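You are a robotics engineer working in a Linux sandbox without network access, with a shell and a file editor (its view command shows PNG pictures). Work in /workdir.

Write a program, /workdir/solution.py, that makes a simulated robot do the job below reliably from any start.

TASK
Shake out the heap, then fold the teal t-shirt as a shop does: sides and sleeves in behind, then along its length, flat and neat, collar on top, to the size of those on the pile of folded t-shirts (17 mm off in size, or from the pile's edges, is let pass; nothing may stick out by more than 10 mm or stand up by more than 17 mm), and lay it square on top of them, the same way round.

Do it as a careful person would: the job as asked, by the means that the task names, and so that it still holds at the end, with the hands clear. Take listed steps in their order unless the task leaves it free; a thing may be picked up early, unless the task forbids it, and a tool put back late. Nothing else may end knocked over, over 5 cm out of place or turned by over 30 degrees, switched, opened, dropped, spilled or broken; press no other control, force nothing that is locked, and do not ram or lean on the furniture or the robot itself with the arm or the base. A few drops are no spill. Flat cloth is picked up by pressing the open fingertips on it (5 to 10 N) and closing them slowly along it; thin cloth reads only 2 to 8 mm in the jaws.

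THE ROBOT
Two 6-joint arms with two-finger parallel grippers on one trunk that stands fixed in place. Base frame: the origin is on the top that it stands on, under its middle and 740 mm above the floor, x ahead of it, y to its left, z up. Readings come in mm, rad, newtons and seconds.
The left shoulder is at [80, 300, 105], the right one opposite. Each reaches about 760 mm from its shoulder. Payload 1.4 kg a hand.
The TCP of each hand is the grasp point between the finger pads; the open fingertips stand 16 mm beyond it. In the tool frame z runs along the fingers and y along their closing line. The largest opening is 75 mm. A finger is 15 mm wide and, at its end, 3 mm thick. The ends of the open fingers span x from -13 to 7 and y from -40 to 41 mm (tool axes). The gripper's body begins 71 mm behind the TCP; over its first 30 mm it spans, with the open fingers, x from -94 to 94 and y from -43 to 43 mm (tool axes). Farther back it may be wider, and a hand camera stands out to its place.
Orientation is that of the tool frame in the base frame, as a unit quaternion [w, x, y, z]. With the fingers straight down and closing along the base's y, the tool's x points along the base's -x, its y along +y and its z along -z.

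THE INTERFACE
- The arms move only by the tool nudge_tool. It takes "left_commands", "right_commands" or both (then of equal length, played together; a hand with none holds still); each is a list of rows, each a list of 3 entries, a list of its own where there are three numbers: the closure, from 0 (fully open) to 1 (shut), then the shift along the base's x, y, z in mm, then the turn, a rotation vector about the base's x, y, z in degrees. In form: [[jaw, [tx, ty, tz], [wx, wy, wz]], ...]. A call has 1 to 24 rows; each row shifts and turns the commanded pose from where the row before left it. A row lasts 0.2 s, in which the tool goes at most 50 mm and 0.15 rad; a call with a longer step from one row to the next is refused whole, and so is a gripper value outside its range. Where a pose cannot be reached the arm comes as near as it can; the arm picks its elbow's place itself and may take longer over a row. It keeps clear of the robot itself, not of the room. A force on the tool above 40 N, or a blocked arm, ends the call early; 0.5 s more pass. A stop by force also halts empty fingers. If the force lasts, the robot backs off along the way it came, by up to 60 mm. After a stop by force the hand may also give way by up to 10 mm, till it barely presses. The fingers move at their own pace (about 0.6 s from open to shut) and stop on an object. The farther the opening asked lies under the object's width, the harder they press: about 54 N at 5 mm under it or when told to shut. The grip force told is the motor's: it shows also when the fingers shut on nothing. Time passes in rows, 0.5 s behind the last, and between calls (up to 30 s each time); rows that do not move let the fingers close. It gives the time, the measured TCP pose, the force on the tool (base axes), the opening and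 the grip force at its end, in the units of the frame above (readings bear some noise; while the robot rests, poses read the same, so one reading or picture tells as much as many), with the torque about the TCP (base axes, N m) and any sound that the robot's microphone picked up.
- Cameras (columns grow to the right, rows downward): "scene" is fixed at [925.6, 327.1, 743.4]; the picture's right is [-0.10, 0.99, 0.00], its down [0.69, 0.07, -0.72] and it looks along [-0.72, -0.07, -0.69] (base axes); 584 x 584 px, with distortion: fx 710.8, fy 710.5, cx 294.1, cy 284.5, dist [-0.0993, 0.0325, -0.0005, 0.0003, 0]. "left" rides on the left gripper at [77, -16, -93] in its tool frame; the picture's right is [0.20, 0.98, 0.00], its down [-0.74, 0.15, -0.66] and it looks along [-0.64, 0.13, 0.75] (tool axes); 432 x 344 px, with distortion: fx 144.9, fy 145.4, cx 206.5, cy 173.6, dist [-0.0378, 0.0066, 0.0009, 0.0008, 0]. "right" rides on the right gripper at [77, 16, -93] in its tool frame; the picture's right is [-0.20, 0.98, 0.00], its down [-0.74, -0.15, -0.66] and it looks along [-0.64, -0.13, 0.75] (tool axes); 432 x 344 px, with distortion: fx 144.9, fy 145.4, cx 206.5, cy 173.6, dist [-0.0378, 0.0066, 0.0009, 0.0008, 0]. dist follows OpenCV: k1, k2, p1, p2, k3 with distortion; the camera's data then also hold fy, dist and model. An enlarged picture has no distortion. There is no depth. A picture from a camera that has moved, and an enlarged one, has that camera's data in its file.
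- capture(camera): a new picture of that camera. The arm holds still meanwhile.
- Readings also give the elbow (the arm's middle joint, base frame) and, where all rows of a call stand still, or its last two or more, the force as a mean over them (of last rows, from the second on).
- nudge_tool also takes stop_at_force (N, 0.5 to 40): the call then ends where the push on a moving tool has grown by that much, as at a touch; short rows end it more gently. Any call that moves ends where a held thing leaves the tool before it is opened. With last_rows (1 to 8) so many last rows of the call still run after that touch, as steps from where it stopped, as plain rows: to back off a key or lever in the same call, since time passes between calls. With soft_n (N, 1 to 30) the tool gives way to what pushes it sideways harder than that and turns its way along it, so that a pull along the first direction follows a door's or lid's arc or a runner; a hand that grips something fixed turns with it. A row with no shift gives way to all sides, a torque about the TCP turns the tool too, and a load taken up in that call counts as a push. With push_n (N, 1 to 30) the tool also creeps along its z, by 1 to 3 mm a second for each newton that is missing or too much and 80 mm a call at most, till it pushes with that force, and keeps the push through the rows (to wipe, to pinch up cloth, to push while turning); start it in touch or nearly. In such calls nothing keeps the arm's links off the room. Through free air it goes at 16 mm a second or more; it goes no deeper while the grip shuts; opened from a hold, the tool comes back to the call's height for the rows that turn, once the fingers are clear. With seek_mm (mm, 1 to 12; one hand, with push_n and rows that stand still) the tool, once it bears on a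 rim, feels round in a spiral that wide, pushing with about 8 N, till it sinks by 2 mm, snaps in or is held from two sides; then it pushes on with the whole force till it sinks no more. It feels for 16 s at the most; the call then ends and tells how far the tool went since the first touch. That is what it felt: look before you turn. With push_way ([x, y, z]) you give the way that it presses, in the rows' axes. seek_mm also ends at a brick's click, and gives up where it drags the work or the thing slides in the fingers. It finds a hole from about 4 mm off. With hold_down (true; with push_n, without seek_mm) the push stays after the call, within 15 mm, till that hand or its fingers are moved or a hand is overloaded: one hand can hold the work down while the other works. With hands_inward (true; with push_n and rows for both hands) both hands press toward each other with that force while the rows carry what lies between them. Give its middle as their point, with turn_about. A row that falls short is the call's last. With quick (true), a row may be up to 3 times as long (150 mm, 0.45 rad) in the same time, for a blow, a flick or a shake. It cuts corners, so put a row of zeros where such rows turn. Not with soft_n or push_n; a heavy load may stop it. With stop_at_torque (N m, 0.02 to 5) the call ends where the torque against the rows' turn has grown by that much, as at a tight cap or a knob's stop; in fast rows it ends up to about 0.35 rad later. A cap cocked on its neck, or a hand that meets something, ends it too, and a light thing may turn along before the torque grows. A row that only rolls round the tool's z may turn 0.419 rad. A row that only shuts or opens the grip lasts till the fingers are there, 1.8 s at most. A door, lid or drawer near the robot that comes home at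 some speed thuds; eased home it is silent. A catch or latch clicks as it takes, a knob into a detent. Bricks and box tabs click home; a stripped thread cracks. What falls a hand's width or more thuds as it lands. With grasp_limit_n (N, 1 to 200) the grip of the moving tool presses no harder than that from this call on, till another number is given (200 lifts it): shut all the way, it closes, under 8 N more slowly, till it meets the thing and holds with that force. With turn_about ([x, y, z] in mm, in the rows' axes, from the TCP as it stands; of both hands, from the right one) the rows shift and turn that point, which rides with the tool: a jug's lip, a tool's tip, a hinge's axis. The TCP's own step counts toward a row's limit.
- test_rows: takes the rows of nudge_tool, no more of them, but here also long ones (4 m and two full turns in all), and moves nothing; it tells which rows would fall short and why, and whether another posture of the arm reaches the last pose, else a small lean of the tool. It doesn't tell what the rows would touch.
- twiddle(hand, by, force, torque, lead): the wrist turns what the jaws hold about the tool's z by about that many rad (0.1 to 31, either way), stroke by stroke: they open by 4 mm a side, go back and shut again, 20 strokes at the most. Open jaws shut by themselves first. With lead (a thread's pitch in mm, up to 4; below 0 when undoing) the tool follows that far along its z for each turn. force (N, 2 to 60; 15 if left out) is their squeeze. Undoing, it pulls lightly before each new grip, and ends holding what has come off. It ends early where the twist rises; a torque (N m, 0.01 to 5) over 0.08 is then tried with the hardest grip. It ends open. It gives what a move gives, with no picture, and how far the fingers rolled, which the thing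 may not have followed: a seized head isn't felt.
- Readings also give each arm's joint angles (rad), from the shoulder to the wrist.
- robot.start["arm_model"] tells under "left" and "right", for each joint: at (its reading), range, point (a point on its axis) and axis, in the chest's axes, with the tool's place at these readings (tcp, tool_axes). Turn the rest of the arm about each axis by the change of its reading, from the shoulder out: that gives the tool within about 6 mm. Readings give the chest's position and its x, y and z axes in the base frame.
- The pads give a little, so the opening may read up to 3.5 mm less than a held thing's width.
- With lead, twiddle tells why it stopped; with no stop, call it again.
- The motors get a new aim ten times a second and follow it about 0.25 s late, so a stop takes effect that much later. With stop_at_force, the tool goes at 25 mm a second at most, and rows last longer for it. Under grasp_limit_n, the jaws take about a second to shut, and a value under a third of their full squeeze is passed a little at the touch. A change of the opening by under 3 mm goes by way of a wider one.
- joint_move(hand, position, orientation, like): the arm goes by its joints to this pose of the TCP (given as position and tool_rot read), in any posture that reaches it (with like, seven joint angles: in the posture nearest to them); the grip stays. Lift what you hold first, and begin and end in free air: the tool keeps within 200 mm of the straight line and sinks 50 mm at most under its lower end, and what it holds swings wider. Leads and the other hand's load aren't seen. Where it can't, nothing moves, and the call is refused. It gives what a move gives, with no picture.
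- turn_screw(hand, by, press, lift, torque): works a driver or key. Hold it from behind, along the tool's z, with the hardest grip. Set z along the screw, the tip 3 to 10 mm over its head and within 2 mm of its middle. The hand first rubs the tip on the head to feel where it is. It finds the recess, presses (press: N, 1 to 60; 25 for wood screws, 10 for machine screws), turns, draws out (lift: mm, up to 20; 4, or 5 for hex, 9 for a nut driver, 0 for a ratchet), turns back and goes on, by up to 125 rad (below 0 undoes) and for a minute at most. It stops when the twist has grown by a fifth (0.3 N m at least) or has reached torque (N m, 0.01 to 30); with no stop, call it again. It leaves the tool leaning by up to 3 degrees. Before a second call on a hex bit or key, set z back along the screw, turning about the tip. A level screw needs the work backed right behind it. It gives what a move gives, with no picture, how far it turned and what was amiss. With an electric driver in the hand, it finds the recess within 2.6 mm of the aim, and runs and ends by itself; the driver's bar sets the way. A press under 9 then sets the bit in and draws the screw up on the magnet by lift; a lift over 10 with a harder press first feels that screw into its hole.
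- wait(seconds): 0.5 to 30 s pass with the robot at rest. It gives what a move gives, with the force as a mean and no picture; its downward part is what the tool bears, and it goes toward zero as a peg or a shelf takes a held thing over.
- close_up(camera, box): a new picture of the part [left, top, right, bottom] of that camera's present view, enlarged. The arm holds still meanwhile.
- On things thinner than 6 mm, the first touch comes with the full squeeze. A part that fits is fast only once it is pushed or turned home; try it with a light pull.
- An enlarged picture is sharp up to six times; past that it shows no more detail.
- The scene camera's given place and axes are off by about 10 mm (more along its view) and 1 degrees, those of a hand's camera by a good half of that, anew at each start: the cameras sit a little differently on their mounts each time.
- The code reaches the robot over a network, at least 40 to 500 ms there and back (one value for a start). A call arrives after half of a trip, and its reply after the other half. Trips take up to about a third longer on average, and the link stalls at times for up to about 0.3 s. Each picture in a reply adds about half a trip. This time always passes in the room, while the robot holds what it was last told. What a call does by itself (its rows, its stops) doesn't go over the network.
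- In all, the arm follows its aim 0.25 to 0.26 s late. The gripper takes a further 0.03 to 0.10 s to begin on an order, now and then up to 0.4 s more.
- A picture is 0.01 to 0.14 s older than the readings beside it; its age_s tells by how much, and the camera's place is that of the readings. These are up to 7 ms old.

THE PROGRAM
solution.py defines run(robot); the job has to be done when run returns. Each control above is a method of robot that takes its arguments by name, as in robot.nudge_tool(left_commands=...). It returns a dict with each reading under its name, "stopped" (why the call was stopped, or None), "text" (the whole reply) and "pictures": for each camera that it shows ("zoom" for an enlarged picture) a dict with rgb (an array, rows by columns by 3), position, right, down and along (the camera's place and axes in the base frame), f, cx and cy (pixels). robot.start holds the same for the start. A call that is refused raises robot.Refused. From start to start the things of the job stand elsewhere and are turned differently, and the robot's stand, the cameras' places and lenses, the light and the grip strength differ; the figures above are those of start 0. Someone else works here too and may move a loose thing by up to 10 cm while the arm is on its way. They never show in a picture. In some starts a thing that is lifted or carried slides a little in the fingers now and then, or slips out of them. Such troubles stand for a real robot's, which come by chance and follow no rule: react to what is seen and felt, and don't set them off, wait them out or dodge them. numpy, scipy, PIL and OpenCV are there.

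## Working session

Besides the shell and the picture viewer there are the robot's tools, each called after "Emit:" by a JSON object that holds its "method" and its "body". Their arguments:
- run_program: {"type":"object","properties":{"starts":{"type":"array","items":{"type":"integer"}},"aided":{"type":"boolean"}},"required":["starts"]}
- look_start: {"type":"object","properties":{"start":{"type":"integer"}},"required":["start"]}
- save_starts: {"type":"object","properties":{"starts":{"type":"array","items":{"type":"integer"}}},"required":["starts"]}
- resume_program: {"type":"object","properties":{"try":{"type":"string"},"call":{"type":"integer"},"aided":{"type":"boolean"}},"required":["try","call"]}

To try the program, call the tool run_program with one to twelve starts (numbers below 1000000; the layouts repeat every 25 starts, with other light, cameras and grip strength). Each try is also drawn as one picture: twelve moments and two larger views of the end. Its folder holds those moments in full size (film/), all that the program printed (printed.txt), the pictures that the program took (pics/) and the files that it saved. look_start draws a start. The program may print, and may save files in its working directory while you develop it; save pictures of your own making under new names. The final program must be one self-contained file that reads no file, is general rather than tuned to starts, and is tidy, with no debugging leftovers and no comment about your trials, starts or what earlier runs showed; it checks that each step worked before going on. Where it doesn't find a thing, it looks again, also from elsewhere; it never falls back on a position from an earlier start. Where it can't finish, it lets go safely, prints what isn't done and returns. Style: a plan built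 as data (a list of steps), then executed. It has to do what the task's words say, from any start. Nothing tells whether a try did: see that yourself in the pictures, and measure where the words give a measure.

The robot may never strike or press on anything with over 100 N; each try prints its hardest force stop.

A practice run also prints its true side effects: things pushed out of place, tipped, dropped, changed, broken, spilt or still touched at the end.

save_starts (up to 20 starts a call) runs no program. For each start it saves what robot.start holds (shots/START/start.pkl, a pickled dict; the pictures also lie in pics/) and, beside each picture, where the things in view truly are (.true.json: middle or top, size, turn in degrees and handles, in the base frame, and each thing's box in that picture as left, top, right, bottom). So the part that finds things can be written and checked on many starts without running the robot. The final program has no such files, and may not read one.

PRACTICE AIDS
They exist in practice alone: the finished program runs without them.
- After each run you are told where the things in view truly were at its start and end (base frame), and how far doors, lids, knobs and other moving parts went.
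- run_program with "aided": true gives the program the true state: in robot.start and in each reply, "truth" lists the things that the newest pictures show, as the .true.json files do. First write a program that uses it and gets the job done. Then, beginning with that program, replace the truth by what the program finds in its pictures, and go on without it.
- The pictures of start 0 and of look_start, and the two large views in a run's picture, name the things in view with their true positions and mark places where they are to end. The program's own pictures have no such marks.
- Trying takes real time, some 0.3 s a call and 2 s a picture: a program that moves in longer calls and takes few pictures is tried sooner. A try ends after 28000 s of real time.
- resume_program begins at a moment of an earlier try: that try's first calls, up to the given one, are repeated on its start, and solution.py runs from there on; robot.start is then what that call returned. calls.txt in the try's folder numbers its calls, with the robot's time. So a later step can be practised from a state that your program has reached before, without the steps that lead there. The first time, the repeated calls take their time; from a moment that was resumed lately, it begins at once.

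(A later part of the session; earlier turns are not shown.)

```bash
cd /workdir/dev; cat src/a_model.py src/b_arms.py
```

```text
import collections
import itertools
import math

import cv2
import numpy as np
from scipy.ndimage import map_coordinates
from scipy.spatial.transform import Rotation

HANDS = ('left', 'right')
UP = np.array([0.0, 0.0, 1.0])


class Trouble(Exception):
    """A step went wrong. The hands let go, and the plan goes on from what the cameras show."""


def heading(angle):
    """Level unit vector at an angle in degrees."""
    return np.array([math.cos(math.radians(angle)), math.sin(math.radians(angle)), 0.0])


def bearing(v):
    return math.degrees(math.atan2(v[1], v[0]))


def wrap(angle, turn=360):
    return (angle + turn / 2) % turn - turn / 2


def level(point, z=0.0):
    return np.array([point[0], point[1], z], float)


def turned(axis, angle):
    return Rotation.from_rotvec(axis * angle, degrees=True).as_matrix()


class Frame:
    """A place and a direction on the table. Called with (ahead, left, up), it gives a point of the base frame."""

    def __init__(self, origin, angle):
        self.origin, self.angle = level(origin), angle
        self.ahead, self.left = heading(angle), heading(angle + 90)

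    def __call__(self, ahead, left=0.0, up=0.0):
        return self.origin + self.ahead * ahead + self.left * left + UP * up

    def place(self, points):
        return self.origin[:2] + np.asarray(points) @ np.array([self.ahead[:2], self.left[:2]])

    def local(self, points):
        return (np.asarray(points)[..., :2] - self.origin[:2]) @ np.array([self.ahead[:2], self.left[:2]]).T


# ------------------------------------------------------------------ the arms' geometry (mm, rad)

BASE = {'left': np.array([60.0, 300.0, 105.0]), 'right': np.array([60.0, -300.0, 105.0])}
MIRROR = {'left': -1, 'right': 1}
UPPER_ARM, ELBOW_OFFSET, FOREARM, WRIST = 264.0, 60.0, 245.0, 74.0
TCP = np.array([44.5, 0.0, 166.0])      # from the wrist's hub, in tool axes
TIP = np.array([-1.0, 0.0, 16.0])       # middle between the fingertips, from the TCP
LOW = np.array([-2.58, -0.75, 0.45, -1.536, -1.535, -2.059])
HIGH = np.array([2.58, 2.059, 3.054, 1.536, 1.535, 2.059])
MARGIN = np.array([0.12, 0.12, 0.12, 0.12, 0.33, 0.12])     # kept from the limits; two wrist axes line up at the fifth's
HAND_BALLS = np.array(                  # x, y, z from the TCP and radius: body, camera and open fingers
    [[-45, 0, -150, 36], [-45, 0, -110, 36], [-72, 0, -84, 30], [-15, 0, -80, 28], [-25, 0, -42, 22], [0, 0, -5, 20],
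     [15, 6, -112, 14], [48, 11, -108, 14], [80, 16, -103, 22]]
    + [[x, side * y, z, radius] for side in (-1, 1)
       for x, y, z, radius in ([-68, 52, -76, 28], [-15, 54, -76, 28], [-25, 48, -42, 22], [-6, 40, -8, 15])], float)
RADII = np.r_[55, 52, 52, 58, 78, 30, 30, 30, 30, 40, 50, 42, 44, HAND_BALLS[:, 3]]
ABOVE_FINGERS = np.r_[[True] * 13, HAND_BALLS[:, 2] < -60]
BASE_RADIUS, POST_RADIUS = 62, 35       # of an arm's base and of the post at the origin
FOOT = np.array([42.0, 102.0, 45.0])    # how far the plate under an arm's base counts as reaching
ROOM = 30                               # kept between the robot's parts


def attitude(yaw, tilt=0.0):
    """Tool axes for pinching up a ridge that runs along yaw, with the fingers tilted toward it."""
    return Rotation.from_euler('ZY', [yaw, -tilt], degrees=True).as_matrix() @ np.diag([-1.0, 1.0, -1.0])


def ridge_of(axes):
    return bearing(np.cross(axes[:, 1], UP))


def chain(hand, q):
    """TCP, tool axes and the centres of the balls that cover the arm, for joints of any leading shape."""
    a, b, c, d, e, f = np.moveaxis(np.asarray(q, float)[..., None], -2, 0)
    out = np.concatenate([np.cos(a), np.sin(a), 0 * a], -1)
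    side = np.concatenate([-np.sin(a), np.cos(a), 0 * a], -1)

    def way(angle):
        return out * np.sin(angle) + UP * np.cos(angle)

    def between(start, end, shares):
        return start[..., None, :] + (end - start)[..., None, :] * shares[:, None]

    shoulder = BASE[hand] + 20 * out
    elbow = shoulder + UPPER_ARM * way(b)
    bend = elbow + ELBOW_OFFSET * way(b + c - math.pi / 2)
    wrist = bend + FOREARM * way(b + c)
    x, z = way(b + c + d + math.pi / 2), way(b + c + d)
    hub = wrist + WRIST * z
    motors = np.stack([wrist + 12 * z, hub, hub - 62 * x], -2)
    y, z = side * np.cos(e) + z * np.sin(e), z * np.cos(e) - side * np.sin(e)
    x, y = x * np.cos(f) + y * np.sin(f), y * np.cos(f) - x * np.sin(f)
    axes = np.stack([x, y, z], -1)
    tcp = hub + axes @ TCP
    balls = [between(shoulder, elbow, np.arange(2, 6) / 5), between(bend, wrist, np.r_[0.08, 0.4:1:5j]), motors,
             tcp[..., None, :] + (HAND_BALLS[:, :3] * [1, MIRROR[hand], 1]) @ np.swapaxes(axes, -1, -2)]
    return tcp, axes, np.concatenate(balls, -2)


def fingertips(hand, q):
    tcp, axes, _ = chain(hand, q)
    return tcp + axes @ TIP


def gaps(first, second):
    """For each ball of one arm, the room to the other arm."""
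    distance = np.linalg.norm(first[..., :, None, :] - second[..., None, :, :], axis=-1)
    return (distance - RADII[:, None] - RADII).min(-1)


def outside_box(beyond):
    """How far points lie outside a box, from how far they lie beyond its faces along each of its axes."""
    return np.linalg.norm(np.maximum(beyond, 0), axis=-1) + np.minimum(beyond.max(-1), 0)


def own_gaps(hand, balls):
    """For each ball of the hand, the room to its own upper arm, base and foot, and to the post."""
    hand_balls = balls[..., 10:, :]
    upper_arm = (np.linalg.norm(hand_balls[..., None, :] - balls[..., None, :4, :], axis=-1) - RADII[:4]).min(-1)
    from_base = hand_balls - BASE[hand]
    base = np.hypot(np.linalg.norm(from_base[..., :2], axis=-1), np.maximum(0, from_base[..., 2])) - BASE_RADIUS
    foot = outside_box(np.abs(hand_balls - level(BASE[hand])) - FOOT)
    post = np.linalg.norm(hand_balls[..., :2], axis=-1) - POST_RADIUS
    return np.minimum.reduce([upper_arm, base, foot, post]) - RADII[10:]


def firmness(yaw, lean, tilt, swing):
    """Weights on turns about a ridge along yaw, about the closing line and about the vertical."""
    return np.array([lean * heading(yaw), tilt * heading(yaw + 90), swing * UP])


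class Planner:
    """Finds postures ({hand: joints}) that keep the arms clear of each other, of the table and of the pile."""

    def __init__(self):
        self.pile = None

    def settle(self, joints, goals, inertia):
        """Joints that best meet the goals, from the given ones on, and the cost that is left.

        A goal is (fingertip point, tool axes, firmness). Hands without a goal stay and are kept clear of."""
        moved = [hand for hand in HANDS if hand in goals]
        before = np.concatenate([joints[hand] for hand in moved])
        parked = {hand: chain(hand, joints[hand])[2] for hand in joints if hand not in goals}
        low, high = np.tile(LOW + MARGIN, len(moved)), np.tile(HIGH - MARGIN, len(moved))

        def misfit(x):
            parts, balls = [inertia * (x - before), 400 * (x - np.clip(x, low, high))], dict(parked)
            for i, hand in enumerate(moved):
                point, wanted, weights = goals[hand]
                tcp, axes, balls[hand] = chain(hand, x[:, 6 * i:6 * i + 6])
                turn = Rotation.from_matrix(axes @ wanted.T).as_rotvec()
                body, radii = balls[hand][:, ABOVE_FINGERS], RADII[ABOVE_FINGERS]
                parts += [2 * (tcp + axes @ TIP - point), turn @ weights.T,
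                          x[:, 6 * i + 4, None] * np.interp(point[2], (220, 360), (0, 25)),   # high up, a straight wrist
                          np.maximum(0, ROOM - own_gaps(hand, balls[hand])),
                          0.5 * np.maximum(0, min(point[2], 45) + 15 + radii - body[..., 2])]
                if self.pile:
                    parts.append(np.maximum(0, 22 + radii - self.pile.distance(body)))
            if len(balls) == 2:
                parts.append(np.maximum(0, ROOM - gaps(balls['left'], balls['right'])))
            return np.concatenate(parts, 1)

        x, unit = before.copy(), np.eye(len(before))
        for _ in range(40):
            errors = misfit(np.vstack([x, x + 1e-5 * unit]))
            slope = (errors[1:] - errors[0]).T / 1e-5
            steps = [-np.linalg.solve(slope.T @ slope + damping * unit, slope.T @ errors[0])
                     for damping in (1, 30, 1e3, 3e4, 1e6)]
            trials = x + np.array([step * 0.4 / max(np.abs(step).max(), 0.4) for step in steps] + [0 * x])
            costs = (misfit(trials) ** 2).sum(1)
            x = trials[costs.argmin()]
            if costs[-1] - costs.min() < 0.002 + 0.001 * costs.min():
                break
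        return dict(joints, **{hand: x[6 * i:6 * i + 6] for i, hand in enumerate(moved)}), costs.min()

    def stance(self, joints, grips):
        """Joints with level fingertips over each grip (point, ridge yaw, tilt), and their cost."""
        joints, goals = dict(joints), {}
        for hand, (point, yaw, tilt) in grips.items():
            toward = point - BASE[hand]
            far = np.clip((np.hypot(*toward[:2]) - 200) / 450, 0, 1)
            roll = math.radians(np.clip(wrap(bearing(toward) - yaw), -105, 105))
            joints[hand] = np.array([math.radians(bearing(toward)), 1.2 * far, 2.2 - 1.5 * far, 0.9 - 0.4 * far, 0, roll])
            goals[hand] = (point, attitude(yaw, tilt), firmness(yaw, 200, 8, 30))
        joints = self.settle(joints, {hand: (point + 30 * UP, *rest) for hand, (point, *rest) in goals.items()}, 0.1)[0]
        joints, cost = self.settle(joints, goals, 0.1)
        return self.shifted(joints, {hand: goals[hand][0] for hand in goals}), cost

    def shifted(self, joints, points):
        """The same attitudes with the fingertips at other points, the closing lines level."""
        goals = {}
        for hand, point in points.items():
            axes = chain(hand, joints[hand])[1]
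            yaw = ridge_of(axes)
            tilt = math.degrees(math.atan2(axes[:, 2] @ heading(yaw), -axes[2, 2]))
            goals[hand] = (point, attitude(yaw, tilt), firmness(yaw, 200, 30, 60))
        return self.settle(joints, goals, 1)[0]

    def route(self, joints, ways, step, leans=None, turn=0.0):
        """Joints that take the fingertips through the ways' points, in steps of that length, and their mean cost.

        Two hands turn with the line between them, one hand by `turn` degrees. At each point the fingers lean
        by `leans` degrees to the left of that line (from the right hand to the left one), if they can."""
        hands = list(ways)
        points = {hand: np.array([fingertips(hand, joints[hand]), *ways[hand]]) for hand in hands}
        start = {hand: chain(hand, joints[hand])[1] for hand in hands}
        legs = np.max([np.linalg.norm(np.diff(points[hand], axis=0), axis=1) for hand in hands], 0)
        marks = np.r_[0, np.cumsum(legs + 1e-6)]
        stops = np.linspace(0, marks[-1], math.ceil(marks[-1] / step) + 1)
        track = {hand: np.stack([np.interp(stops, marks, column) for column in points[hand].T], 1) for hand in hands}
        if len(hands) == 2:
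            across = track['left'] - track['right']
            line = np.degrees(np.unwrap(np.arctan2(across[:, 1], across[:, 0])))
        else:
            line = ridge_of(start[hands[0]]) + turn * stops / stops[-1]
        lean = {}
        for hand in hands:
            fingers = start[hand][:, 2]
            now = math.degrees(math.atan2(fingers @ heading(line[0] + 90), -fingers[2]))
            lean[hand] = np.interp(stops, marks, np.r_[now, leans or np.zeros(len(legs))]) - now
        stages, total = [], 0.0
        for i in range(1, len(stops)):
            goals = {hand: (track[hand][i],
                            turned(heading(line[i]), lean[hand][i]) @ turned(UP, line[i] - line[0]) @ start[hand],
                            firmness(line[i], 8, 20, 20)) for hand in hands}
            joints, cost = self.settle(joints, goals, 4)
            stages.append({hand: joints[hand] for hand in hands})
            total += cost
        return stages, total / len(stages)

    def best_stance(self, joints, grips, ways, leans=None):
        """Of the ways to stand over the grips (point, ridge yaw), the one that best suits what follows, and its cost."""
        options = {}
        for hand, (point, yaw) in grips.items():
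            tried = [(self.stance({}, {hand: (point, yaw + flip, tilt)})[1], yaw + flip, tilt)
                     for flip in (0, 180) for tilt in (-15, 5, 30)]
            options[hand] = [(point, yaw, tilt) for cost, yaw, tilt in tried if cost < min(tried)[0] + 90]
        found = []
        for choice in itertools.product(*options.values()):
            posture, cost = self.stance(joints, dict(zip(grips, choice)))
            if all(max(np.abs(posture[hand] - other[hand]).max() for hand in grips) > 0.15 for other, _ in found):
                found.append((posture, cost + self.route(posture, ways, 90, leans)[1]))
        return min(found, key=lambda option: option[1])
# ------------------------------------------------------------------ moving the arms

STIFFNESS = np.array([80, 80, 80, 10, 10, 10.0])                 # N m per rad
FRICTION = np.array([0.006, 0.015, 0.017, 0.021, 0.010, 0.016])  # rad by which a joint trails its command
SAG = np.array([0, -0.002, 0.005, 0, 0, 0])
SHUT, HALF_OPEN, WIDE_OPEN = 1.0, 0.5, 0.0
EMPTY = 0.7                                                      # mm that shut fingers read with no cloth in them


def lookout(hand, yaw):
    """High, folded posture in which the hand's camera looks down on the table."""
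    return np.array([yaw, -0.24, 1.12, 1.44, -0.2 * MIRROR[hand], 1.95 * MIRROR[hand]])


def pressing(hand, q, force):
    """What the soft joints must be told beyond q for the fingertips to press straight down with that force."""
    heights = fingertips(hand, np.vstack([q, q + 1e-5 * np.eye(6)]))[:, 2]
    return -force * (heights[1:] - heights[0]) / 1e-2 / STIFFNESS


class Arms:
    """Both arms, driven by their joints through the rows of nudge_tool."""

    def __init__(self, robot):
        self.robot, self.reply, self.planner = robot, robot.start, Planner()
        self.offset = {hand: np.zeros(6) for hand in HANDS}      # true joints less read joints
        self.joints = {hand: self.measured(hand) for hand in HANDS}
        self.command = dict(self.joints)
        self.trend = {hand: np.zeros(6) for hand in HANDS}       # the way in which each joint last moved
        self.jaw = dict.fromkeys(HANDS, WIDE_OPEN)

    def measured(self, hand):
        a, sign = self.reply[hand + '_joint angles'], MIRROR[hand]
        return np.array([sign * a[0], a[1], a[3], a[4], sign * (a[5] - math.pi / 2), sign * a[6]]) + self.offset[hand]

    def tip(self, hand):
        return fingertips(hand, self.joints[hand])

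    def opening(self, hand):
        return self.reply[hand + '_opening']

    def holds(self, hand):
        return self.jaw[hand] == SHUT and self.opening(hand) > EMPTY

    def anchor(self):
        """Make the commanded poses known, since rows only tell changes."""
        for hand in HANDS:
            q, sign = np.clip(self.command[hand], LOW + 0.03, HIGH - 0.03), MIRROR[hand]
            tcp, axes, _ = chain(hand, q)
            like = [sign * q[0], q[1], 0.0, q[2], q[3], sign * q[4] + math.pi / 2, sign * q[5]]
            try:
                self.reply = self.robot.joint_move(
                    hand=hand, position=tcp.tolist(), like=[float(angle) for angle in like],
                    orientation=np.roll(Rotation.from_matrix(axes).as_quat(), 1).tolist())
                self.command[hand] = q
            except self.robot.Refused:
                continue

    def play(self, stages, jaw=None, force=0.0, quick=False):
        """Go through the stages ({hand: joints}). Jaw and downward force are one value, or one for each stage."""
        hands, rows = list(stages[0]), []
        was = {hand: self.measured(hand) for hand in hands}
        last = {hand: self.command[hand] for hand in hands}
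        for stage, closure, push in zip(stages, np.broadcast_to(jaw, len(stages)), np.broadcast_to(force, len(stages))):
            aim = {}
            for hand, q in stage.items():
                if q is not self.joints[hand]:
                    self.trend[hand] = np.clip(self.trend[hand] + (q - was[hand]) / 0.006, -1, 1)
                self.joints[hand] = was[hand] = q
                self.jaw[hand] = self.jaw[hand] if closure is None else float(closure)
                aim[hand] = np.clip(q - self.offset[hand] + FRICTION * self.trend[hand] - SAG + pressing(hand, q, push),
                                    LOW + 0.01, HIGH - 0.01)
            rows += self.split(last, aim, 3 if quick else 1)
            last = aim
        for first in range(0, len(rows), 24):
            self.send(rows[first:first + 24], quick)

    def split(self, last, aim, pace):
        """Rows ({hand: (joints, row)}) from one command to the next, none too long."""
        for count in itertools.count(1):
            steps, longest = {}, 0.0
            for hand in aim:
                q = np.linspace(last[hand], aim[hand], count + 1)
                tcp, axes, _ = chain(hand, q)
                shifts = np.diff(tcp, axis=0)
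                turns = Rotation.from_matrix(axes[1:] @ np.swapaxes(axes[:-1], 1, 2)).as_rotvec()
                longest = max(longest, np.linalg.norm(shifts, axis=1).max() / 49, np.linalg.norm(turns, axis=1).max() / 0.147,
                              np.abs(q[1] - q[0]).max() / 0.16)
                steps[hand] = [(at, [self.jaw[hand], shift.tolist(), np.degrees(turn).tolist()])
                               for at, shift, turn in zip(q[1:], shifts, turns)]
            if longest <= pace:
                return [{hand: steps[hand][i] for hand in aim} for i in range(count)]

    def send(self, rows, quick):
        commands = {hand + '_commands': [row[hand][1] for row in rows] for hand in rows[0]}
        try:
            self.reply = self.robot.nudge_tool(**commands, quick=quick)
        except self.robot.Refused as refusal:
            self.joints = {hand: self.measured(hand) for hand in HANDS}
            raise Trouble(f'a move was refused: {refusal}') from None
        self.command.update({hand: rows[-1][hand][0] for hand in rows[0]})
        trace_move(self, rows)  #dev
        if self.reply['stopped'] or any(words in self.reply['text'] for words in ('out of reach', 'commanded pose is now')):
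            for hand in rows[0]:
                self.joints[hand] = self.measured(hand)
                self.command[hand] = self.joints[hand] - self.offset[hand]
            raise Trouble(self.reply['stopped'] or 'an arm fell short')

    def grip(self, hands, jaw):
        self.play([{hand: self.joints[hand] for hand in hands}], jaw)

    def carry(self, ways, step=20, leans=None, turn=0.0, quick=False):
        """Take the fingertips through the ways' points, `step` mm to a row."""
        self.play(self.planner.route(self.joints, ways, step, leans, turn)[0], quick=quick)

    def travel(self, goals, jaw=None):
        """Take empty hands to other postures: directly or folded up, at once or in turn, whichever is clear."""
        def folded(q):
            return np.array([q[0], -0.2, 1.25, 1.35, 0.0, q[5]])

        options, count = {}, 15
        for hand in HANDS:
            start, end = self.joints[hand], goals.get(hand)
            vias = [[], [folded(end)], [folded(start)], [folded(start), folded(end)]] if hand in goals else [[]]
            options[hand] = []
            for via in vias:
                corners = np.array([start, *via, goals.get(hand, start)])
                marks = np.r_[0, np.cumsum(np.abs(np.diff(corners, axis=0)).max(1) + 1e-6)]
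                path = np.stack([np.interp(np.linspace(0, marks[-1], count), marks, column) for column in corners.T], 1)
                balls = chain(hand, path)[2]
                clear = (balls[..., 2] - RADII).min(1)
                risk = max(0, min(clear[0], clear[-1], 130) - 5 - clear.min()) + max(0, 20 - own_gaps(hand, balls).min())
                options[hand].append((path, balls, marks[-1], 0.2 * risk))
        along, wait, done = np.arange(count), np.zeros(count, int), np.full(count, count - 1)
        timings = [(along, along), (np.r_[along, done], np.r_[wait, along]), (np.r_[wait, along], np.r_[along, done])]
        ranked = []
        for left, right, (i, j) in itertools.product(options['left'], options['right'], timings):
            room = gaps(left[1][i], right[1][j]).min(1)
            length = max(left[2], right[2]) if len(i) == count else left[2] + right[2]
            ranked.append((length + left[3] + right[3] + 0.2 * max(0, min(40, room[0], room[-1]) - room.min()),
                           {'left': left[0][i], 'right': right[0][j]}))
        paths = min(ranked, key=lambda option: option[0])[1]
        self.play([{hand: paths[hand][i] for hand in goals} for i in range(1, len(paths['left']))], jaw)

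    def press(self, points, force):
        """From just above, set the fingertips on the points and press, without pushing sideways."""
        joints, stages = self.joints, []
        for height in (20, 12, 6, 1, -2):
            joints = self.planner.shifted(joints, {hand: point + UP * (height + 7 * abs(chain(hand, joints[hand])[1][2, 0]))
                                                   for hand, point in points.items()})
            stages.append({hand: joints[hand] for hand in points})
        self.play(stages + stages[-1:] * 2, force=np.array([0, 0, 0, 0, 0.2, 0.6, 1]) * force)

    def shut(self, drifts, force, rows):
        """Close the pressing fingers slowly along the cloth, while each hand moves by its drift."""
        hands = list(drifts)
        stages = [{hand: self.joints[hand] for hand in hands}] * rows
        if np.any(list(drifts.values())):
            end = self.planner.shifted(self.joints, {hand: self.tip(hand) + drifts[hand] for hand in hands})
            stages = [{hand: self.joints[hand] + share * (end[hand] - self.joints[hand]) for hand in hands}
                      for share in np.linspace(0, 1, rows + 1)[1:]]
        self.play(stages, np.linspace(self.jaw[hands[0]], SHUT, rows + 1)[1:], force * np.linspace(1.05, 0.8, rows))
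        self.play(stages[-1:], SHUT, force * 0.8)

    def release(self, hands, wipes=None, jaw=HALF_OPEN):
        """Open, stroke the pinched ridge flat by the wipes, if any, and rise."""
        self.grip(hands, jaw)
        start = {hand: (self.tip(hand), chain(hand, self.joints[hand])[1]) for hand in hands}
        strokes = [(share, 0) for share in (0.25, 0.5, 0.75, 1)] if wipes else []
        joints, stages = self.joints, []
        for share, rise in strokes + [(1, 20), (1, 45), (1, 80)]:
            goals = {hand: (tip + UP * rise + (share * wipes[hand] if wipes else 0), axes, 8 * np.eye(3))
                     for hand, (tip, axes) in start.items()}
            joints = self.planner.settle(joints, goals, 2)[0]
            stages.append({hand: joints[hand] for hand in hands})
        self.play(stages)
```

```bash
cd /workdir/dev; cat src/c_eyes.py src/d_things.py src/e_shirt.py
```

```text
# ------------------------------------------------------------------ seeing

CELL = 2.0                              # mm to a cell of the table's map; its columns run along x, its rows along y
MAP_CORNER = np.array([-100.0, -700.0])
MAP = MAP_CORNER + CELL * np.stack(np.meshgrid(np.arange(480), np.arange(700)), -1)
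FINGER_APEX = np.array([5.5, 0.0, 16.0])                 # the point of the shut fingers, as their camera sees it
SPREADS = np.r_[np.radians([0.8, 0.8, 0.8, 2, 2, 2]), [3.5] * 3, [0.01] * 3]   # of joint offsets and camera mounts


def to_cells(points):
    return (np.asarray(points)[..., :2] - MAP_CORNER) / CELL


def filled(outline):
    cells = np.round(to_cells(outline) * 16).astype(np.int32)
    return cv2.fillPoly(np.zeros(MAP.shape[:2], np.uint8), [cells], 1, shift=4) > 0


def grown(mask, by):
    """The mask, grown by so many mm, or shrunk if that is below zero."""
    return depth_in(~mask) <= by if by > 0 else depth_in(mask) > -by


def depth_in(mask):
    """How many mm each cell lies inside the mask."""
    return cv2.distanceTransform(mask.astype(np.uint8), cv2.DIST_L2, 5).clip(0, 1e4) * CELL


def blurred(picture, width):
    return cv2.GaussianBlur(picture, (0, 0), width)


def agreed(shown, seen):
    """The cells that show something in every view that sees them."""
    return (shown | ~seen).all(0) & seen.any(0)


def outline_of(mask):
    """Outline of the mask's largest piece, in mm."""
    pieces = cv2.findContours(mask.astype(np.uint8), cv2.RETR_EXTERNAL, cv2.CHAIN_APPROX_NONE)[0]
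    return MAP_CORNER + CELL * max(pieces, key=cv2.contourArea)[:, 0]


class View:
    """A picture of a hand's camera, with the joints as they read and the camera's place on the tool."""

    def __init__(self, hand, picture, joints, opening):
        self.hand, self.rgb, self.joints, self.opening = hand, picture['rgb'], joints, opening
        self.lens = np.array([[picture['f'], 0, picture['cx']], [0, picture.get('fy', picture['f']), picture['cy']], [0, 0, 1]])
        self.distortion = np.array(picture.get('dist', np.zeros(5)), float)
        tcp, axes, _ = chain(hand, joints)
        self.mount = axes.T @ (np.array(picture['position']) - tcp)
        self.aim = axes.T @ np.array([picture['right'], picture['down'], picture['along']]).T
        self.position, self.axes = self.pose(np.zeros(12))
        self.balls = []                 # of the arms, where they may hide the table

    def pose(self, errors):
        """The camera's place and axes, given the joints' offsets and the errors of its mount."""
        tcp, axes, _ = chain(self.hand, self.joints + errors[:6])
        return tcp + axes @ (self.mount + errors[6:9]), axes @ self.aim @ Rotation.from_rotvec(errors[9:]).as_matrix()

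    def rays(self, pixels):
        flat = cv2.undistortPoints(np.array(pixels, float).reshape(-1, 1, 2), self.lens, self.distortion)[:, 0]
        rays = np.c_[flat, np.ones(len(flat))]
        return rays / np.linalg.norm(rays, axis=1, keepdims=True)

    def hidden(self, x, y):
        """Whether the gripper hides these directions."""
        return (y > -0.17) & (np.abs(x) < self.opening / 190 + np.minimum(0.66, 0.19 + 0.74 * y))

    def pixels(self, points):
        """Where points show in the picture, and whether they do."""
        local = (points - self.position) @ self.axes
        x, y = (np.clip(local[..., i] / np.maximum(local[..., 2], 1e-3), -2, 2) for i in (0, 1))
        k1, k2, p1, p2, _ = self.distortion
        square = x * x + y * y
        scale = 1 + k1 * square + k2 * square ** 2
        bent = np.stack([x * scale + 2 * p1 * x * y + p2 * (square + 2 * x * x),
                         y * scale + 2 * p2 * x * y + p1 * (square + 2 * y * y)], -1)
        pixels = bent * np.diag(self.lens)[:2] + self.lens[:2, 2]
        inside = (pixels > 1).all(-1) & (pixels < np.array(self.rgb.shape[1::-1]) - 2).all(-1)
        return pixels.astype(np.float32), inside & ~self.hidden(x, y)

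    def from_above(self, height):
        """The logarithm of the picture, laid on the map at that height, and the cells that it shows."""
        pixels, seen = self.pixels(np.dstack([MAP, np.full(MAP.shape[:2], float(height))]))
        rays = np.dstack([MAP, np.full(MAP.shape[:2], float(height))])[seen] - self.position
        rays /= np.linalg.norm(rays, axis=1, keepdims=True)
        clear = np.ones(len(rays), bool)
        for centre, radius in self.balls:
            toward = centre - self.position
            clear &= rays @ toward < math.sqrt(max(0, toward @ toward - radius ** 2))
        seen[seen] = clear
        rgb = cv2.remap(self.rgb.astype(np.float32), pixels, None, cv2.INTER_LINEAR)
        return np.log(blurred(rgb, 0.7) + 8), seen

    def grain(self, spots, height):
        """The fine pattern that shows at a grid of spots at that height, evened out in contrast."""
        pixels = self.pixels(np.dstack([spots, np.full(spots.shape[:2], height)]))[0]
        tone = np.log(cv2.remap(self.rgb, pixels, None, cv2.INTER_LINEAR).mean(2, dtype=np.float32) + 8)
        fine = blurred(tone, 1) - blurred(tone, 3)
        return fine / np.sqrt(blurred(fine ** 2, 4) + 1e-6)


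def matching_rays(views):
    """Rays (view, other view, ray, other ray) to the features that two views share."""
    sift, features, found = cv2.SIFT_create(contrastThreshold=0.012), [], []
    for view in views:
        points, marks = sift.detectAndCompute(cv2.cvtColor(view.rgb, cv2.COLOR_RGB2GRAY), None)
        rays = view.rays([point.pt for point in points])
        free = ~view.hidden(rays[:, 0] / rays[:, 2], rays[:, 1] / rays[:, 2])
        features.append((rays[free], marks[free]))
    for i, j in itertools.combinations(range(len(views)), 2):
        for best, second in cv2.BFMatcher().knnMatch(features[i][1], features[j][1], k=2):
            first, other = features[i][0][best.queryIdx], features[j][0][best.trainIdx]
            if best.distance < 0.8 * second.distance and np.linalg.norm(first - other) > 0.04:
                found.append((i, j, first, other))
    return [np.array(column) for column in zip(*found)]


def apex_ray(views):
    """Ray to the point of the shut fingers: the dark wedge that stays in place through all the views."""
    view = views[0]
    tcp, axes, _ = chain(view.hand, view.joints)
    column, row = np.round(view.pixels(tcp + axes @ FINGER_APEX)[0]).astype(int)
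    brightest = np.max([each.rgb.mean(2) for each in views], 0).astype(np.float32)
    down, across = np.mgrid[-8:17, -12:13]
    wedge = np.clip(np.maximum(np.abs(across) - 1.8 - 0.33 * down, -down) + 0.5, 0, 1).astype(np.float32)
    scores = cv2.matchTemplate(brightest[row - 22:row + 31, column - 26:column + 27], wedge, cv2.TM_CCOEFF_NORMED)
    peak = cv2.minMaxLoc(cv2.resize(scores, None, fx=5, fy=5, interpolation=cv2.INTER_CUBIC))[3]
    return view.rays([(np.array(peak) - 2) / 5 + [column - 14, row - 14]])[0]


def calibrated(views):
    """For each hand, the errors of its joints and its camera's mount with which the views agree best."""
    first, second, rays, other_rays = matching_rays(views)
    shut = {hand: [view for view in views if view.hand == hand and view.opening < 5] for hand in HANDS}
    apex = {hand: apex_ray(shut[hand]) for hand in HANDS}

    def misfit(x):
        errors = dict(zip(HANDS, x[:24].reshape(2, 12) * SPREADS))
        places, axes = (np.array(part) for part in zip(*(view.pose(errors[view.hand]) for view in views)))
        axes = axes @ Rotation.from_rotvec(x[24:].reshape(-1, 3) * 0.003).as_matrix()
        base = places[second] - places[first]
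        base /= np.linalg.norm(base, axis=1, keepdims=True) + 1
        a, b = np.einsum('nij,nj->ni', axes[first], rays), np.einsum('nij,nj->ni', axes[second], other_rays)
        across, other_across = np.cross(base, a), np.cross(base, b)
        parts = [(across * b).sum(1) / np.sqrt((across ** 2 + other_across ** 2).sum(1) + 1e-3)]
        for hand in HANDS:
            view, error = shut[hand][0], errors[hand]
            ray = view.aim @ Rotation.from_rotvec(error[9:]).apply(apex[hand])
            parts.append(np.cross(ray, FINGER_APEX - view.mount - error[6:9]))
        return np.concatenate(parts)

    x = np.zeros(24 + 3 * len(views))
    unit = np.eye(len(x))
    for tolerance in np.repeat([0.05, 0.02, 0.008, 0.004, 0.002], 3):
        errors = misfit(x)
        slope = np.stack([(misfit(x + 1e-3 * step) - errors) / 1e-3 for step in unit], 1)
        weights = (tolerance / (tolerance ** 2 + errors ** 2)) ** 2
        weights[-6:] = 1
        x -= np.linalg.solve(slope.T @ (slope * weights[:, None]) + unit, slope.T @ (weights * errors) + x)
    trace('calibration', len(rays), (np.abs(errors) < 0.003).sum(), np.round(x[:24], 1), np.abs(x[24:]).max().round(1))  #dev
    return dict(zip(HANDS, x[:24].reshape(2, 12) * SPREADS))


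def wood_of(views):
    """Logarithm of the table top's colour: the commonest warm one within reach."""
    samples = []
    for view in views:
        tone, seen = view.from_above(0)
        tone = tone[seen & (np.linalg.norm(MAP - [400, 0], axis=-1) < 300)]
        samples.append(tone[tone[:, 0] > tone[:, 1] + 0.12])
    return np.median(np.concatenate(samples), 0)


class Eyes:
    """The cameras on the hands."""

    def __init__(self, arms):
        self.arms, self.robot = arms, arms.robot
        self.errors = {hand: np.zeros(12) for hand in HANDS}
        self.wood = {}

    def view(self, hand, picture):
        arms = self.arms
        view = View(hand, picture, arms.measured(hand) - arms.offset[hand], arms.opening(hand))
        view.position, view.axes = view.pose(self.errors[hand])
        for arm in HANDS:
            balls = list(zip(chain(arm, arms.measured(arm))[2], RADII))
            view.balls += [(BASE[arm] - 40 * UP, 70)] + (balls[:10] if arm == hand else balls)
        return view

    def look(self, hand):
        return self.view(hand, self.robot.capture(camera=hand)['pictures'][hand])

    def look_closely(self, view, points):
        """An enlarged picture of the part of a view that holds the points."""
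        pixels, size = view.pixels(points)[0], np.array(view.rgb.shape[1::-1])
        low = np.clip(pixels.min(0), 0, size - 40)
        high = np.clip(pixels.max(0), low + 39, size)
        reply = self.robot.close_up(camera=view.hand, box=[int(edge) for edge in (*low, *high)])
        return self.view(view.hand, reply['pictures']['zoom'])

    def colours(self, views, height):
        """For each view and cell at that height, how much redder, yellower and lighter than the wood; NaN if unseen."""
        maps = []
        for view in views:
            tone, seen = view.from_above(height)
            red, green, blue = np.moveaxis(np.where(seen[..., None], tone - self.wood[view.hand], np.nan), -1, 0)
            maps.append([red - green, green - blue, green])
        return np.moveaxis(np.array(maps), 1, 0)

    def calibrate(self):
        """Look around from several postures and work out how the joints and the cameras are off. Gives the views."""
        arms = self.arms
        views = [self.look(hand) for hand in HANDS]
        arms.anchor()
        for yaws in ((-0.65, -0.25), (-0.2, 0.2), (0.25, 0.65)):
            arms.travel({hand: lookout(hand, yaw) for hand, yaw in zip(HANDS, yaws)}, SHUT)
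            views += [self.look(hand) for hand in HANDS]
        working = {hand: (np.array([330.0, -130.0 * MIRROR[hand], 150.0]), 25 * MIRROR[hand], 10) for hand in HANDS}
        arms.travel(arms.planner.stance(arms.joints, working)[0])
        views += [self.look(hand) for hand in HANDS]
        self.errors = calibrated(views)
        for view in views:
            view.position, view.axes = view.pose(self.errors[view.hand])
        for hand in HANDS:
            arms.offset[hand] = self.errors[hand][:6]
            arms.joints[hand] = arms.joints[hand] + arms.offset[hand]
            self.wood[hand] = wood_of([view for view in views if view.hand == hand])
        return views[2:8]
# ------------------------------------------------------------------ the things on the table

THICKNESS = 21                          # of a folded shirt; its edge lies half as high
RIM = 6                                 # by which its rounded edges reach beyond what the views agree on


def signed_depth(mask):
    """How many mm each cell lies inside the mask's edge; below zero outside it."""
    return np.where(mask, depth_in(mask) - CELL / 2, CELL / 2 - depth_in(~mask))


def sample(field, points):
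    """A map's values at points of any leading shape."""
    cells = np.moveaxis(to_cells(points), -1, 0)
    return map_coordinates(field.astype(np.float32), cells[::-1].reshape(2, -1), order=1, mode='nearest').reshape(cells.shape[1:])


def free_top(eyes, views):
    """The part of the table that is bare, or has only the shirt on it."""
    red, yellow, _ = eyes.colours(views, 0)
    bare = ((np.abs(red) < 0.12) & (np.abs(yellow) < 0.14)) | ((red < -0.5) & (yellow > -0.5))
    top = grown(grown(2 * bare.sum(0) > np.isfinite(red).sum(0), 24), -36)
    clear = np.min([np.linalg.norm(MAP - BASE[hand][:2], axis=-1) for hand in HANDS], 0) > 100
    return grown(filled(outline_of(top)), 12) & clear & (MAP[..., 0] > 70)


def box_of(mask, angle):
    """Middle, length and width of the mask along about that direction, from its straight sides."""
    points = outline_of(mask)
    for _ in range(3):
        frame = Frame(points.mean(0), angle)
        along, across = frame.local(points).T
        middle = np.abs(along - (along.min() + along.max()) / 2) < 0.36 * np.ptp(along)
        sides = [middle & (sign * across > 0) for sign in (1, -1)]
        angle += math.degrees(np.mean([np.polyfit(along[side], across[side], 1)[0] for side in sides]))
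    left, right = (np.median(across[side]) for side in sides)
    back, front = np.percentile(along, [4, 99.5])
    return Frame(frame((back + front) / 2, (left + right) / 2), angle), front - back + CELL, left - right + CELL


class Pile:
    """The folded shirts: the height of the top one's edge, its size, and a frame in its middle that points to the collar."""

    def __init__(self, eyes, views, height=None):
        def warmth(z):
            red, yellow, _ = eyes.colours(views, z)
            return yellow + np.maximum(red, yellow)     # red is cut off in bright pictures

        def agreement(z):
            shown = warmth(z) / half
            both = near & (np.isfinite(shown).sum(0) > 1)
            return (agreed(shown > 1, np.isfinite(shown)) & both).sum() / (1 + ((shown > 1).any(0) & both).sum())

        warm = warmth(height or 30)
        core = grown(np.nansum(warm.clip(-0.2, 0.45), 0) > 0.2 * np.isfinite(warm).sum(0), -24)
        if core.sum() * CELL ** 2 < 6000:
            raise Trouble('the pile is not in sight')
        core = filled(outline_of(core))
        near = grown(core, 70)
        half = np.array([np.nanmedian(np.r_[each[core], 0.5]) for each in warm])[:, None, None] / 2
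        self.height = height or max(np.arange(1.5, 5) * THICKNESS, key=agreement)
        warm = warmth(self.height)
        self.mask = filled(outline_of(agreed(warm > half, np.isfinite(warm)) & near))
        _, (first, second), angle = cv2.minAreaRect(outline_of(self.mask).astype(np.float32))
        angle += 90 * (second > first)
        frame, length, width = box_of(self.mask, angle)
        ends = frame.local(MAP[self.mask])
        ends = ends[np.abs(ends[:, 0]) > length / 2 - 14, 0]
        self.frame, self.length, self.width = box_of(self.mask, frame.angle + 180 * (np.sign(ends).sum() > 0))

    def distance(self, points):
        """How far points lie outside the pile."""
        local = np.concatenate([np.abs(self.frame.local(points)), points[..., 2:]], -1)
        return outside_box(local - [self.length / 2 + 8, self.width / 2 + 8, self.height + 8])


class Cloth:
    """The teal shirt as the views show it from above."""

    def __init__(self, eyes, views, height):
        self.views, self.height = views, height
        red, yellow, _ = eyes.colours(views, height)
        seen = np.isfinite(red)
        teal = agreed((red < -0.36) & (yellow > -0.5), seen) & grown(agreed((red < -0.5) & (yellow > -0.5), seen), 6)
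        if grown(teal, -6).sum() * CELL ** 2 < 4000:
            raise Trouble('the shirt is not in sight')
        whole = outline_of(grown(grown(teal, -4), 24))
        hull = grown(filled(cv2.convexHull(whole.astype(np.float32))[:, 0]), -24)
        paler = agreed((red < -0.14) | ((yellow > 0.3) & (red < 0.02)), seen) & hull
        self.outline = outline_of(grown(grown(teal | paler, -3), 3) & grown(hull, 12))
        self.mask = filled(self.outline)
        self.depth = signed_depth(self.mask)
        self.area, self.middle = self.mask.sum() * CELL ** 2, MAP[self.mask].mean(0)
        self.whole = not (grown(self.mask, 8) & ~seen.any(0)).any()
        printed = grown(grown(paler & agreed(red > -0.45, seen) & (self.depth > 10), -5), 5)
        self.print = MAP[printed].mean(0) if printed.sum() * CELL ** 2 > 2000 else None
        inked = (red > -0.45) & ((red < -0.07) | (yellow > 0.25)) & (self.depth > 10)
        sun, wave = (np.concatenate([MAP[grown(each, -4)] for each in inked & (sign * (yellow + 0.1) > 0)]) for sign in (1, -1))
        clear = min(len(sun), len(wave)) * CELL ** 2 > 350 * len(views)
        self.chest = Frame(wave.mean(0), bearing(sun.mean(0) - wave.mean(0))) if clear else None    # looks to the collar

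    def footing(self, spots, yaw):
        """How far inside the cloth both half-open fingertips stand at these spots, for a ridge along yaw."""
        return np.min([sample(self.depth, spots + Frame((0, 0), yaw)(along, across)[:2])
                       for along in (-7, 7) for across in (-19, 19)], 0)

    def hold_near(self, point, yaw, margin=8):
        """The place nearest to the point where the fingers can pinch a ridge along yaw."""
        spots = MAP[self.depth > 0]
        lack = np.maximum(0, margin - self.footing(spots, yaw))
        return spots[(np.linalg.norm(spots - point[:2], axis=1) + 8 * lack).argmin()]

    def ends(self):
        """The two points of the outline that lie farthest apart."""
        hull = cv2.convexHull(self.outline.astype(np.float32))[:, 0].astype(float)
        return max(itertools.combinations(hull, 2), key=lambda pair: np.linalg.norm(pair[0] - pair[1]))

    def bluntness(self, point):
        return (np.linalg.norm(MAP[self.mask] - point, axis=1) < 50).sum()

    def hump(self, frame):
        """How far the highest part round the frame's origin stands above the usual top, from the grain in two views."""
        first, second = self.views[-2:]
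        spots = frame.place(np.moveaxis(np.mgrid[-105:75, -85:85], 0, -1))
        across = heading(bearing(first.position - second.position) + 90)[:2]
        heights = self.height + np.arange(-24, 46, 2.0)
        grains = [first.grain(spots, z) for z in heights]
        match = max((np.array([blurred(grain * second.grain(spots + shift * across, z), 8) for grain, z in zip(grains, heights)])
                     for shift in np.arange(-9, 10, 1.5)), key=lambda scores: scores.max(0).mean())
        tops = cv2.medianBlur(heights[match.argmax(0)].astype(np.uint8), 25)[(match.max(0) > 0.3) & (sample(self.depth, spots) > 8)]
        return np.percentile(tops, 99) - np.median(tops) if tops.size else 0.0

    def fitted(self, frame, points):
        """The frame, moved so that its points lie on the outline, and how far inside it each of them then lies."""
        def misfit(x):
            return sample(self.depth, Frame(x[:2], x[2] / 4).place(points))

        x = np.array([*frame.origin[:2], 4 * frame.angle])
        for tolerance in np.repeat([25, 10, 4], 4):
            errors = misfit(x)
            slope = np.stack([(misfit(x + step) - misfit(x - step)) / 4 for step in 2 * np.eye(3)], 1)
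            weights = 1 / (1 + (errors / tolerance) ** 2)
            x -= np.linalg.solve(slope.T @ (slope * weights[:, None]) + 0.05 * np.eye(3), slope.T @ (weights * errors))
        return Frame(x[:2], x[2] / 4), misfit(x)
# ------------------------------------------------------------------ how the shirt lies
# The shirt's frame has its origin between the collar's points and looks away from the hem. Marks are (ahead, left) in mm.

HALF_WIDTH, SLEEVE_SPAN, PRINT_AT = 155, 470, -160
OPENED = 66000                          # square mm that the shirt covers once it is no longer a bundle
SHORTEST = 380                          # from the hem to the collar's points, for the shirt to count as laid out


def mirrored(marks):
    """Marks on the left side, and back again on the right side."""
    return np.array([(ahead, side * left) for side in (1, -1) for ahead, left in marks[::side]], float)


COLLAR_MARKS = mirrored([(-9, 15), (-3, 42), (-11, 70)])


def hem_marks(half):
    return mirrored([(0, left) for left in (15, 45, 75, 105)] + [(ahead, half) for ahead in (35, 60, 85, 110)])


def extent(cloth, frame, half=70):
    """Where the cloth begins and ends along the frame's axis."""
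    ahead, left = frame.local(cloth.outline).T
    near = ahead[np.abs(left) < half]
    return (np.percentile(near, 15), near.max()) if len(near) else (0, 0)


def hem_of(cloth, tolerance):
    """A frame on the hem's middle and half the hem's width, if the hem and both its corners lie flat."""
    found = []
    for angle in range(0, 360, 4):
        ahead, left = Frame((0, 0), angle).local(cloth.outline).T
        back = np.percentile(ahead, 3)
        sides = left[(ahead > back + 35) & (ahead < back + 100)]
        if ahead.max() - back > 220 and abs(np.ptp(sides) / 2 - HALF_WIDTH) < 18:
            half = np.ptp(sides) / 2 - 3
            frame = Frame(Frame((0, 0), angle)(back, (sides.min() + sides.max()) / 2), angle)
            found.append((np.abs(sample(cloth.depth, frame.place(hem_marks(half)))).mean(), half, frame))
    if found:
        _, half, frame = min(found, key=lambda option: option[0])
        frame, misfit = cloth.fitted(frame, hem_marks(half))
        trace('  hem?', round(half), _f(misfit))  #dev
        if np.percentile(np.abs(misfit), 85) < tolerance:
            return frame, half
    return None


def flat_shirt(cloth, tolerance=9):
    """The shirt's frame, if it lies flat from the hem to the collar, either way up."""
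    hem = hem_of(cloth, 9)
    if hem:
        frame, half = hem
        length = extent(cloth, frame)[1]
        sides = mirrored([(ahead - length, half) for ahead in (40, 80, 120)])
        shirt, misfit = cloth.fitted(Frame(frame(length), frame.angle),
                                     np.r_[COLLAR_MARKS, mirrored([(-25, 98), (-38, 124)]), sides])
        trace('  flat?', round(length), _f(misfit), cloth.print is not None and _f(shirt.local(cloth.print)))  #dev
        if length > SHORTEST and max(np.abs(misfit[:10]).max(), np.abs(misfit[10:]).mean()) < tolerance:
            return shirt
    return None


def face_up(cloth, shirt):
    """Whether the print shows in its place on the chest."""
    return cloth.print is not None and (np.abs(shirt.local(cloth.print) - [PRINT_AT, 0]) < [40, 24]).all()
```

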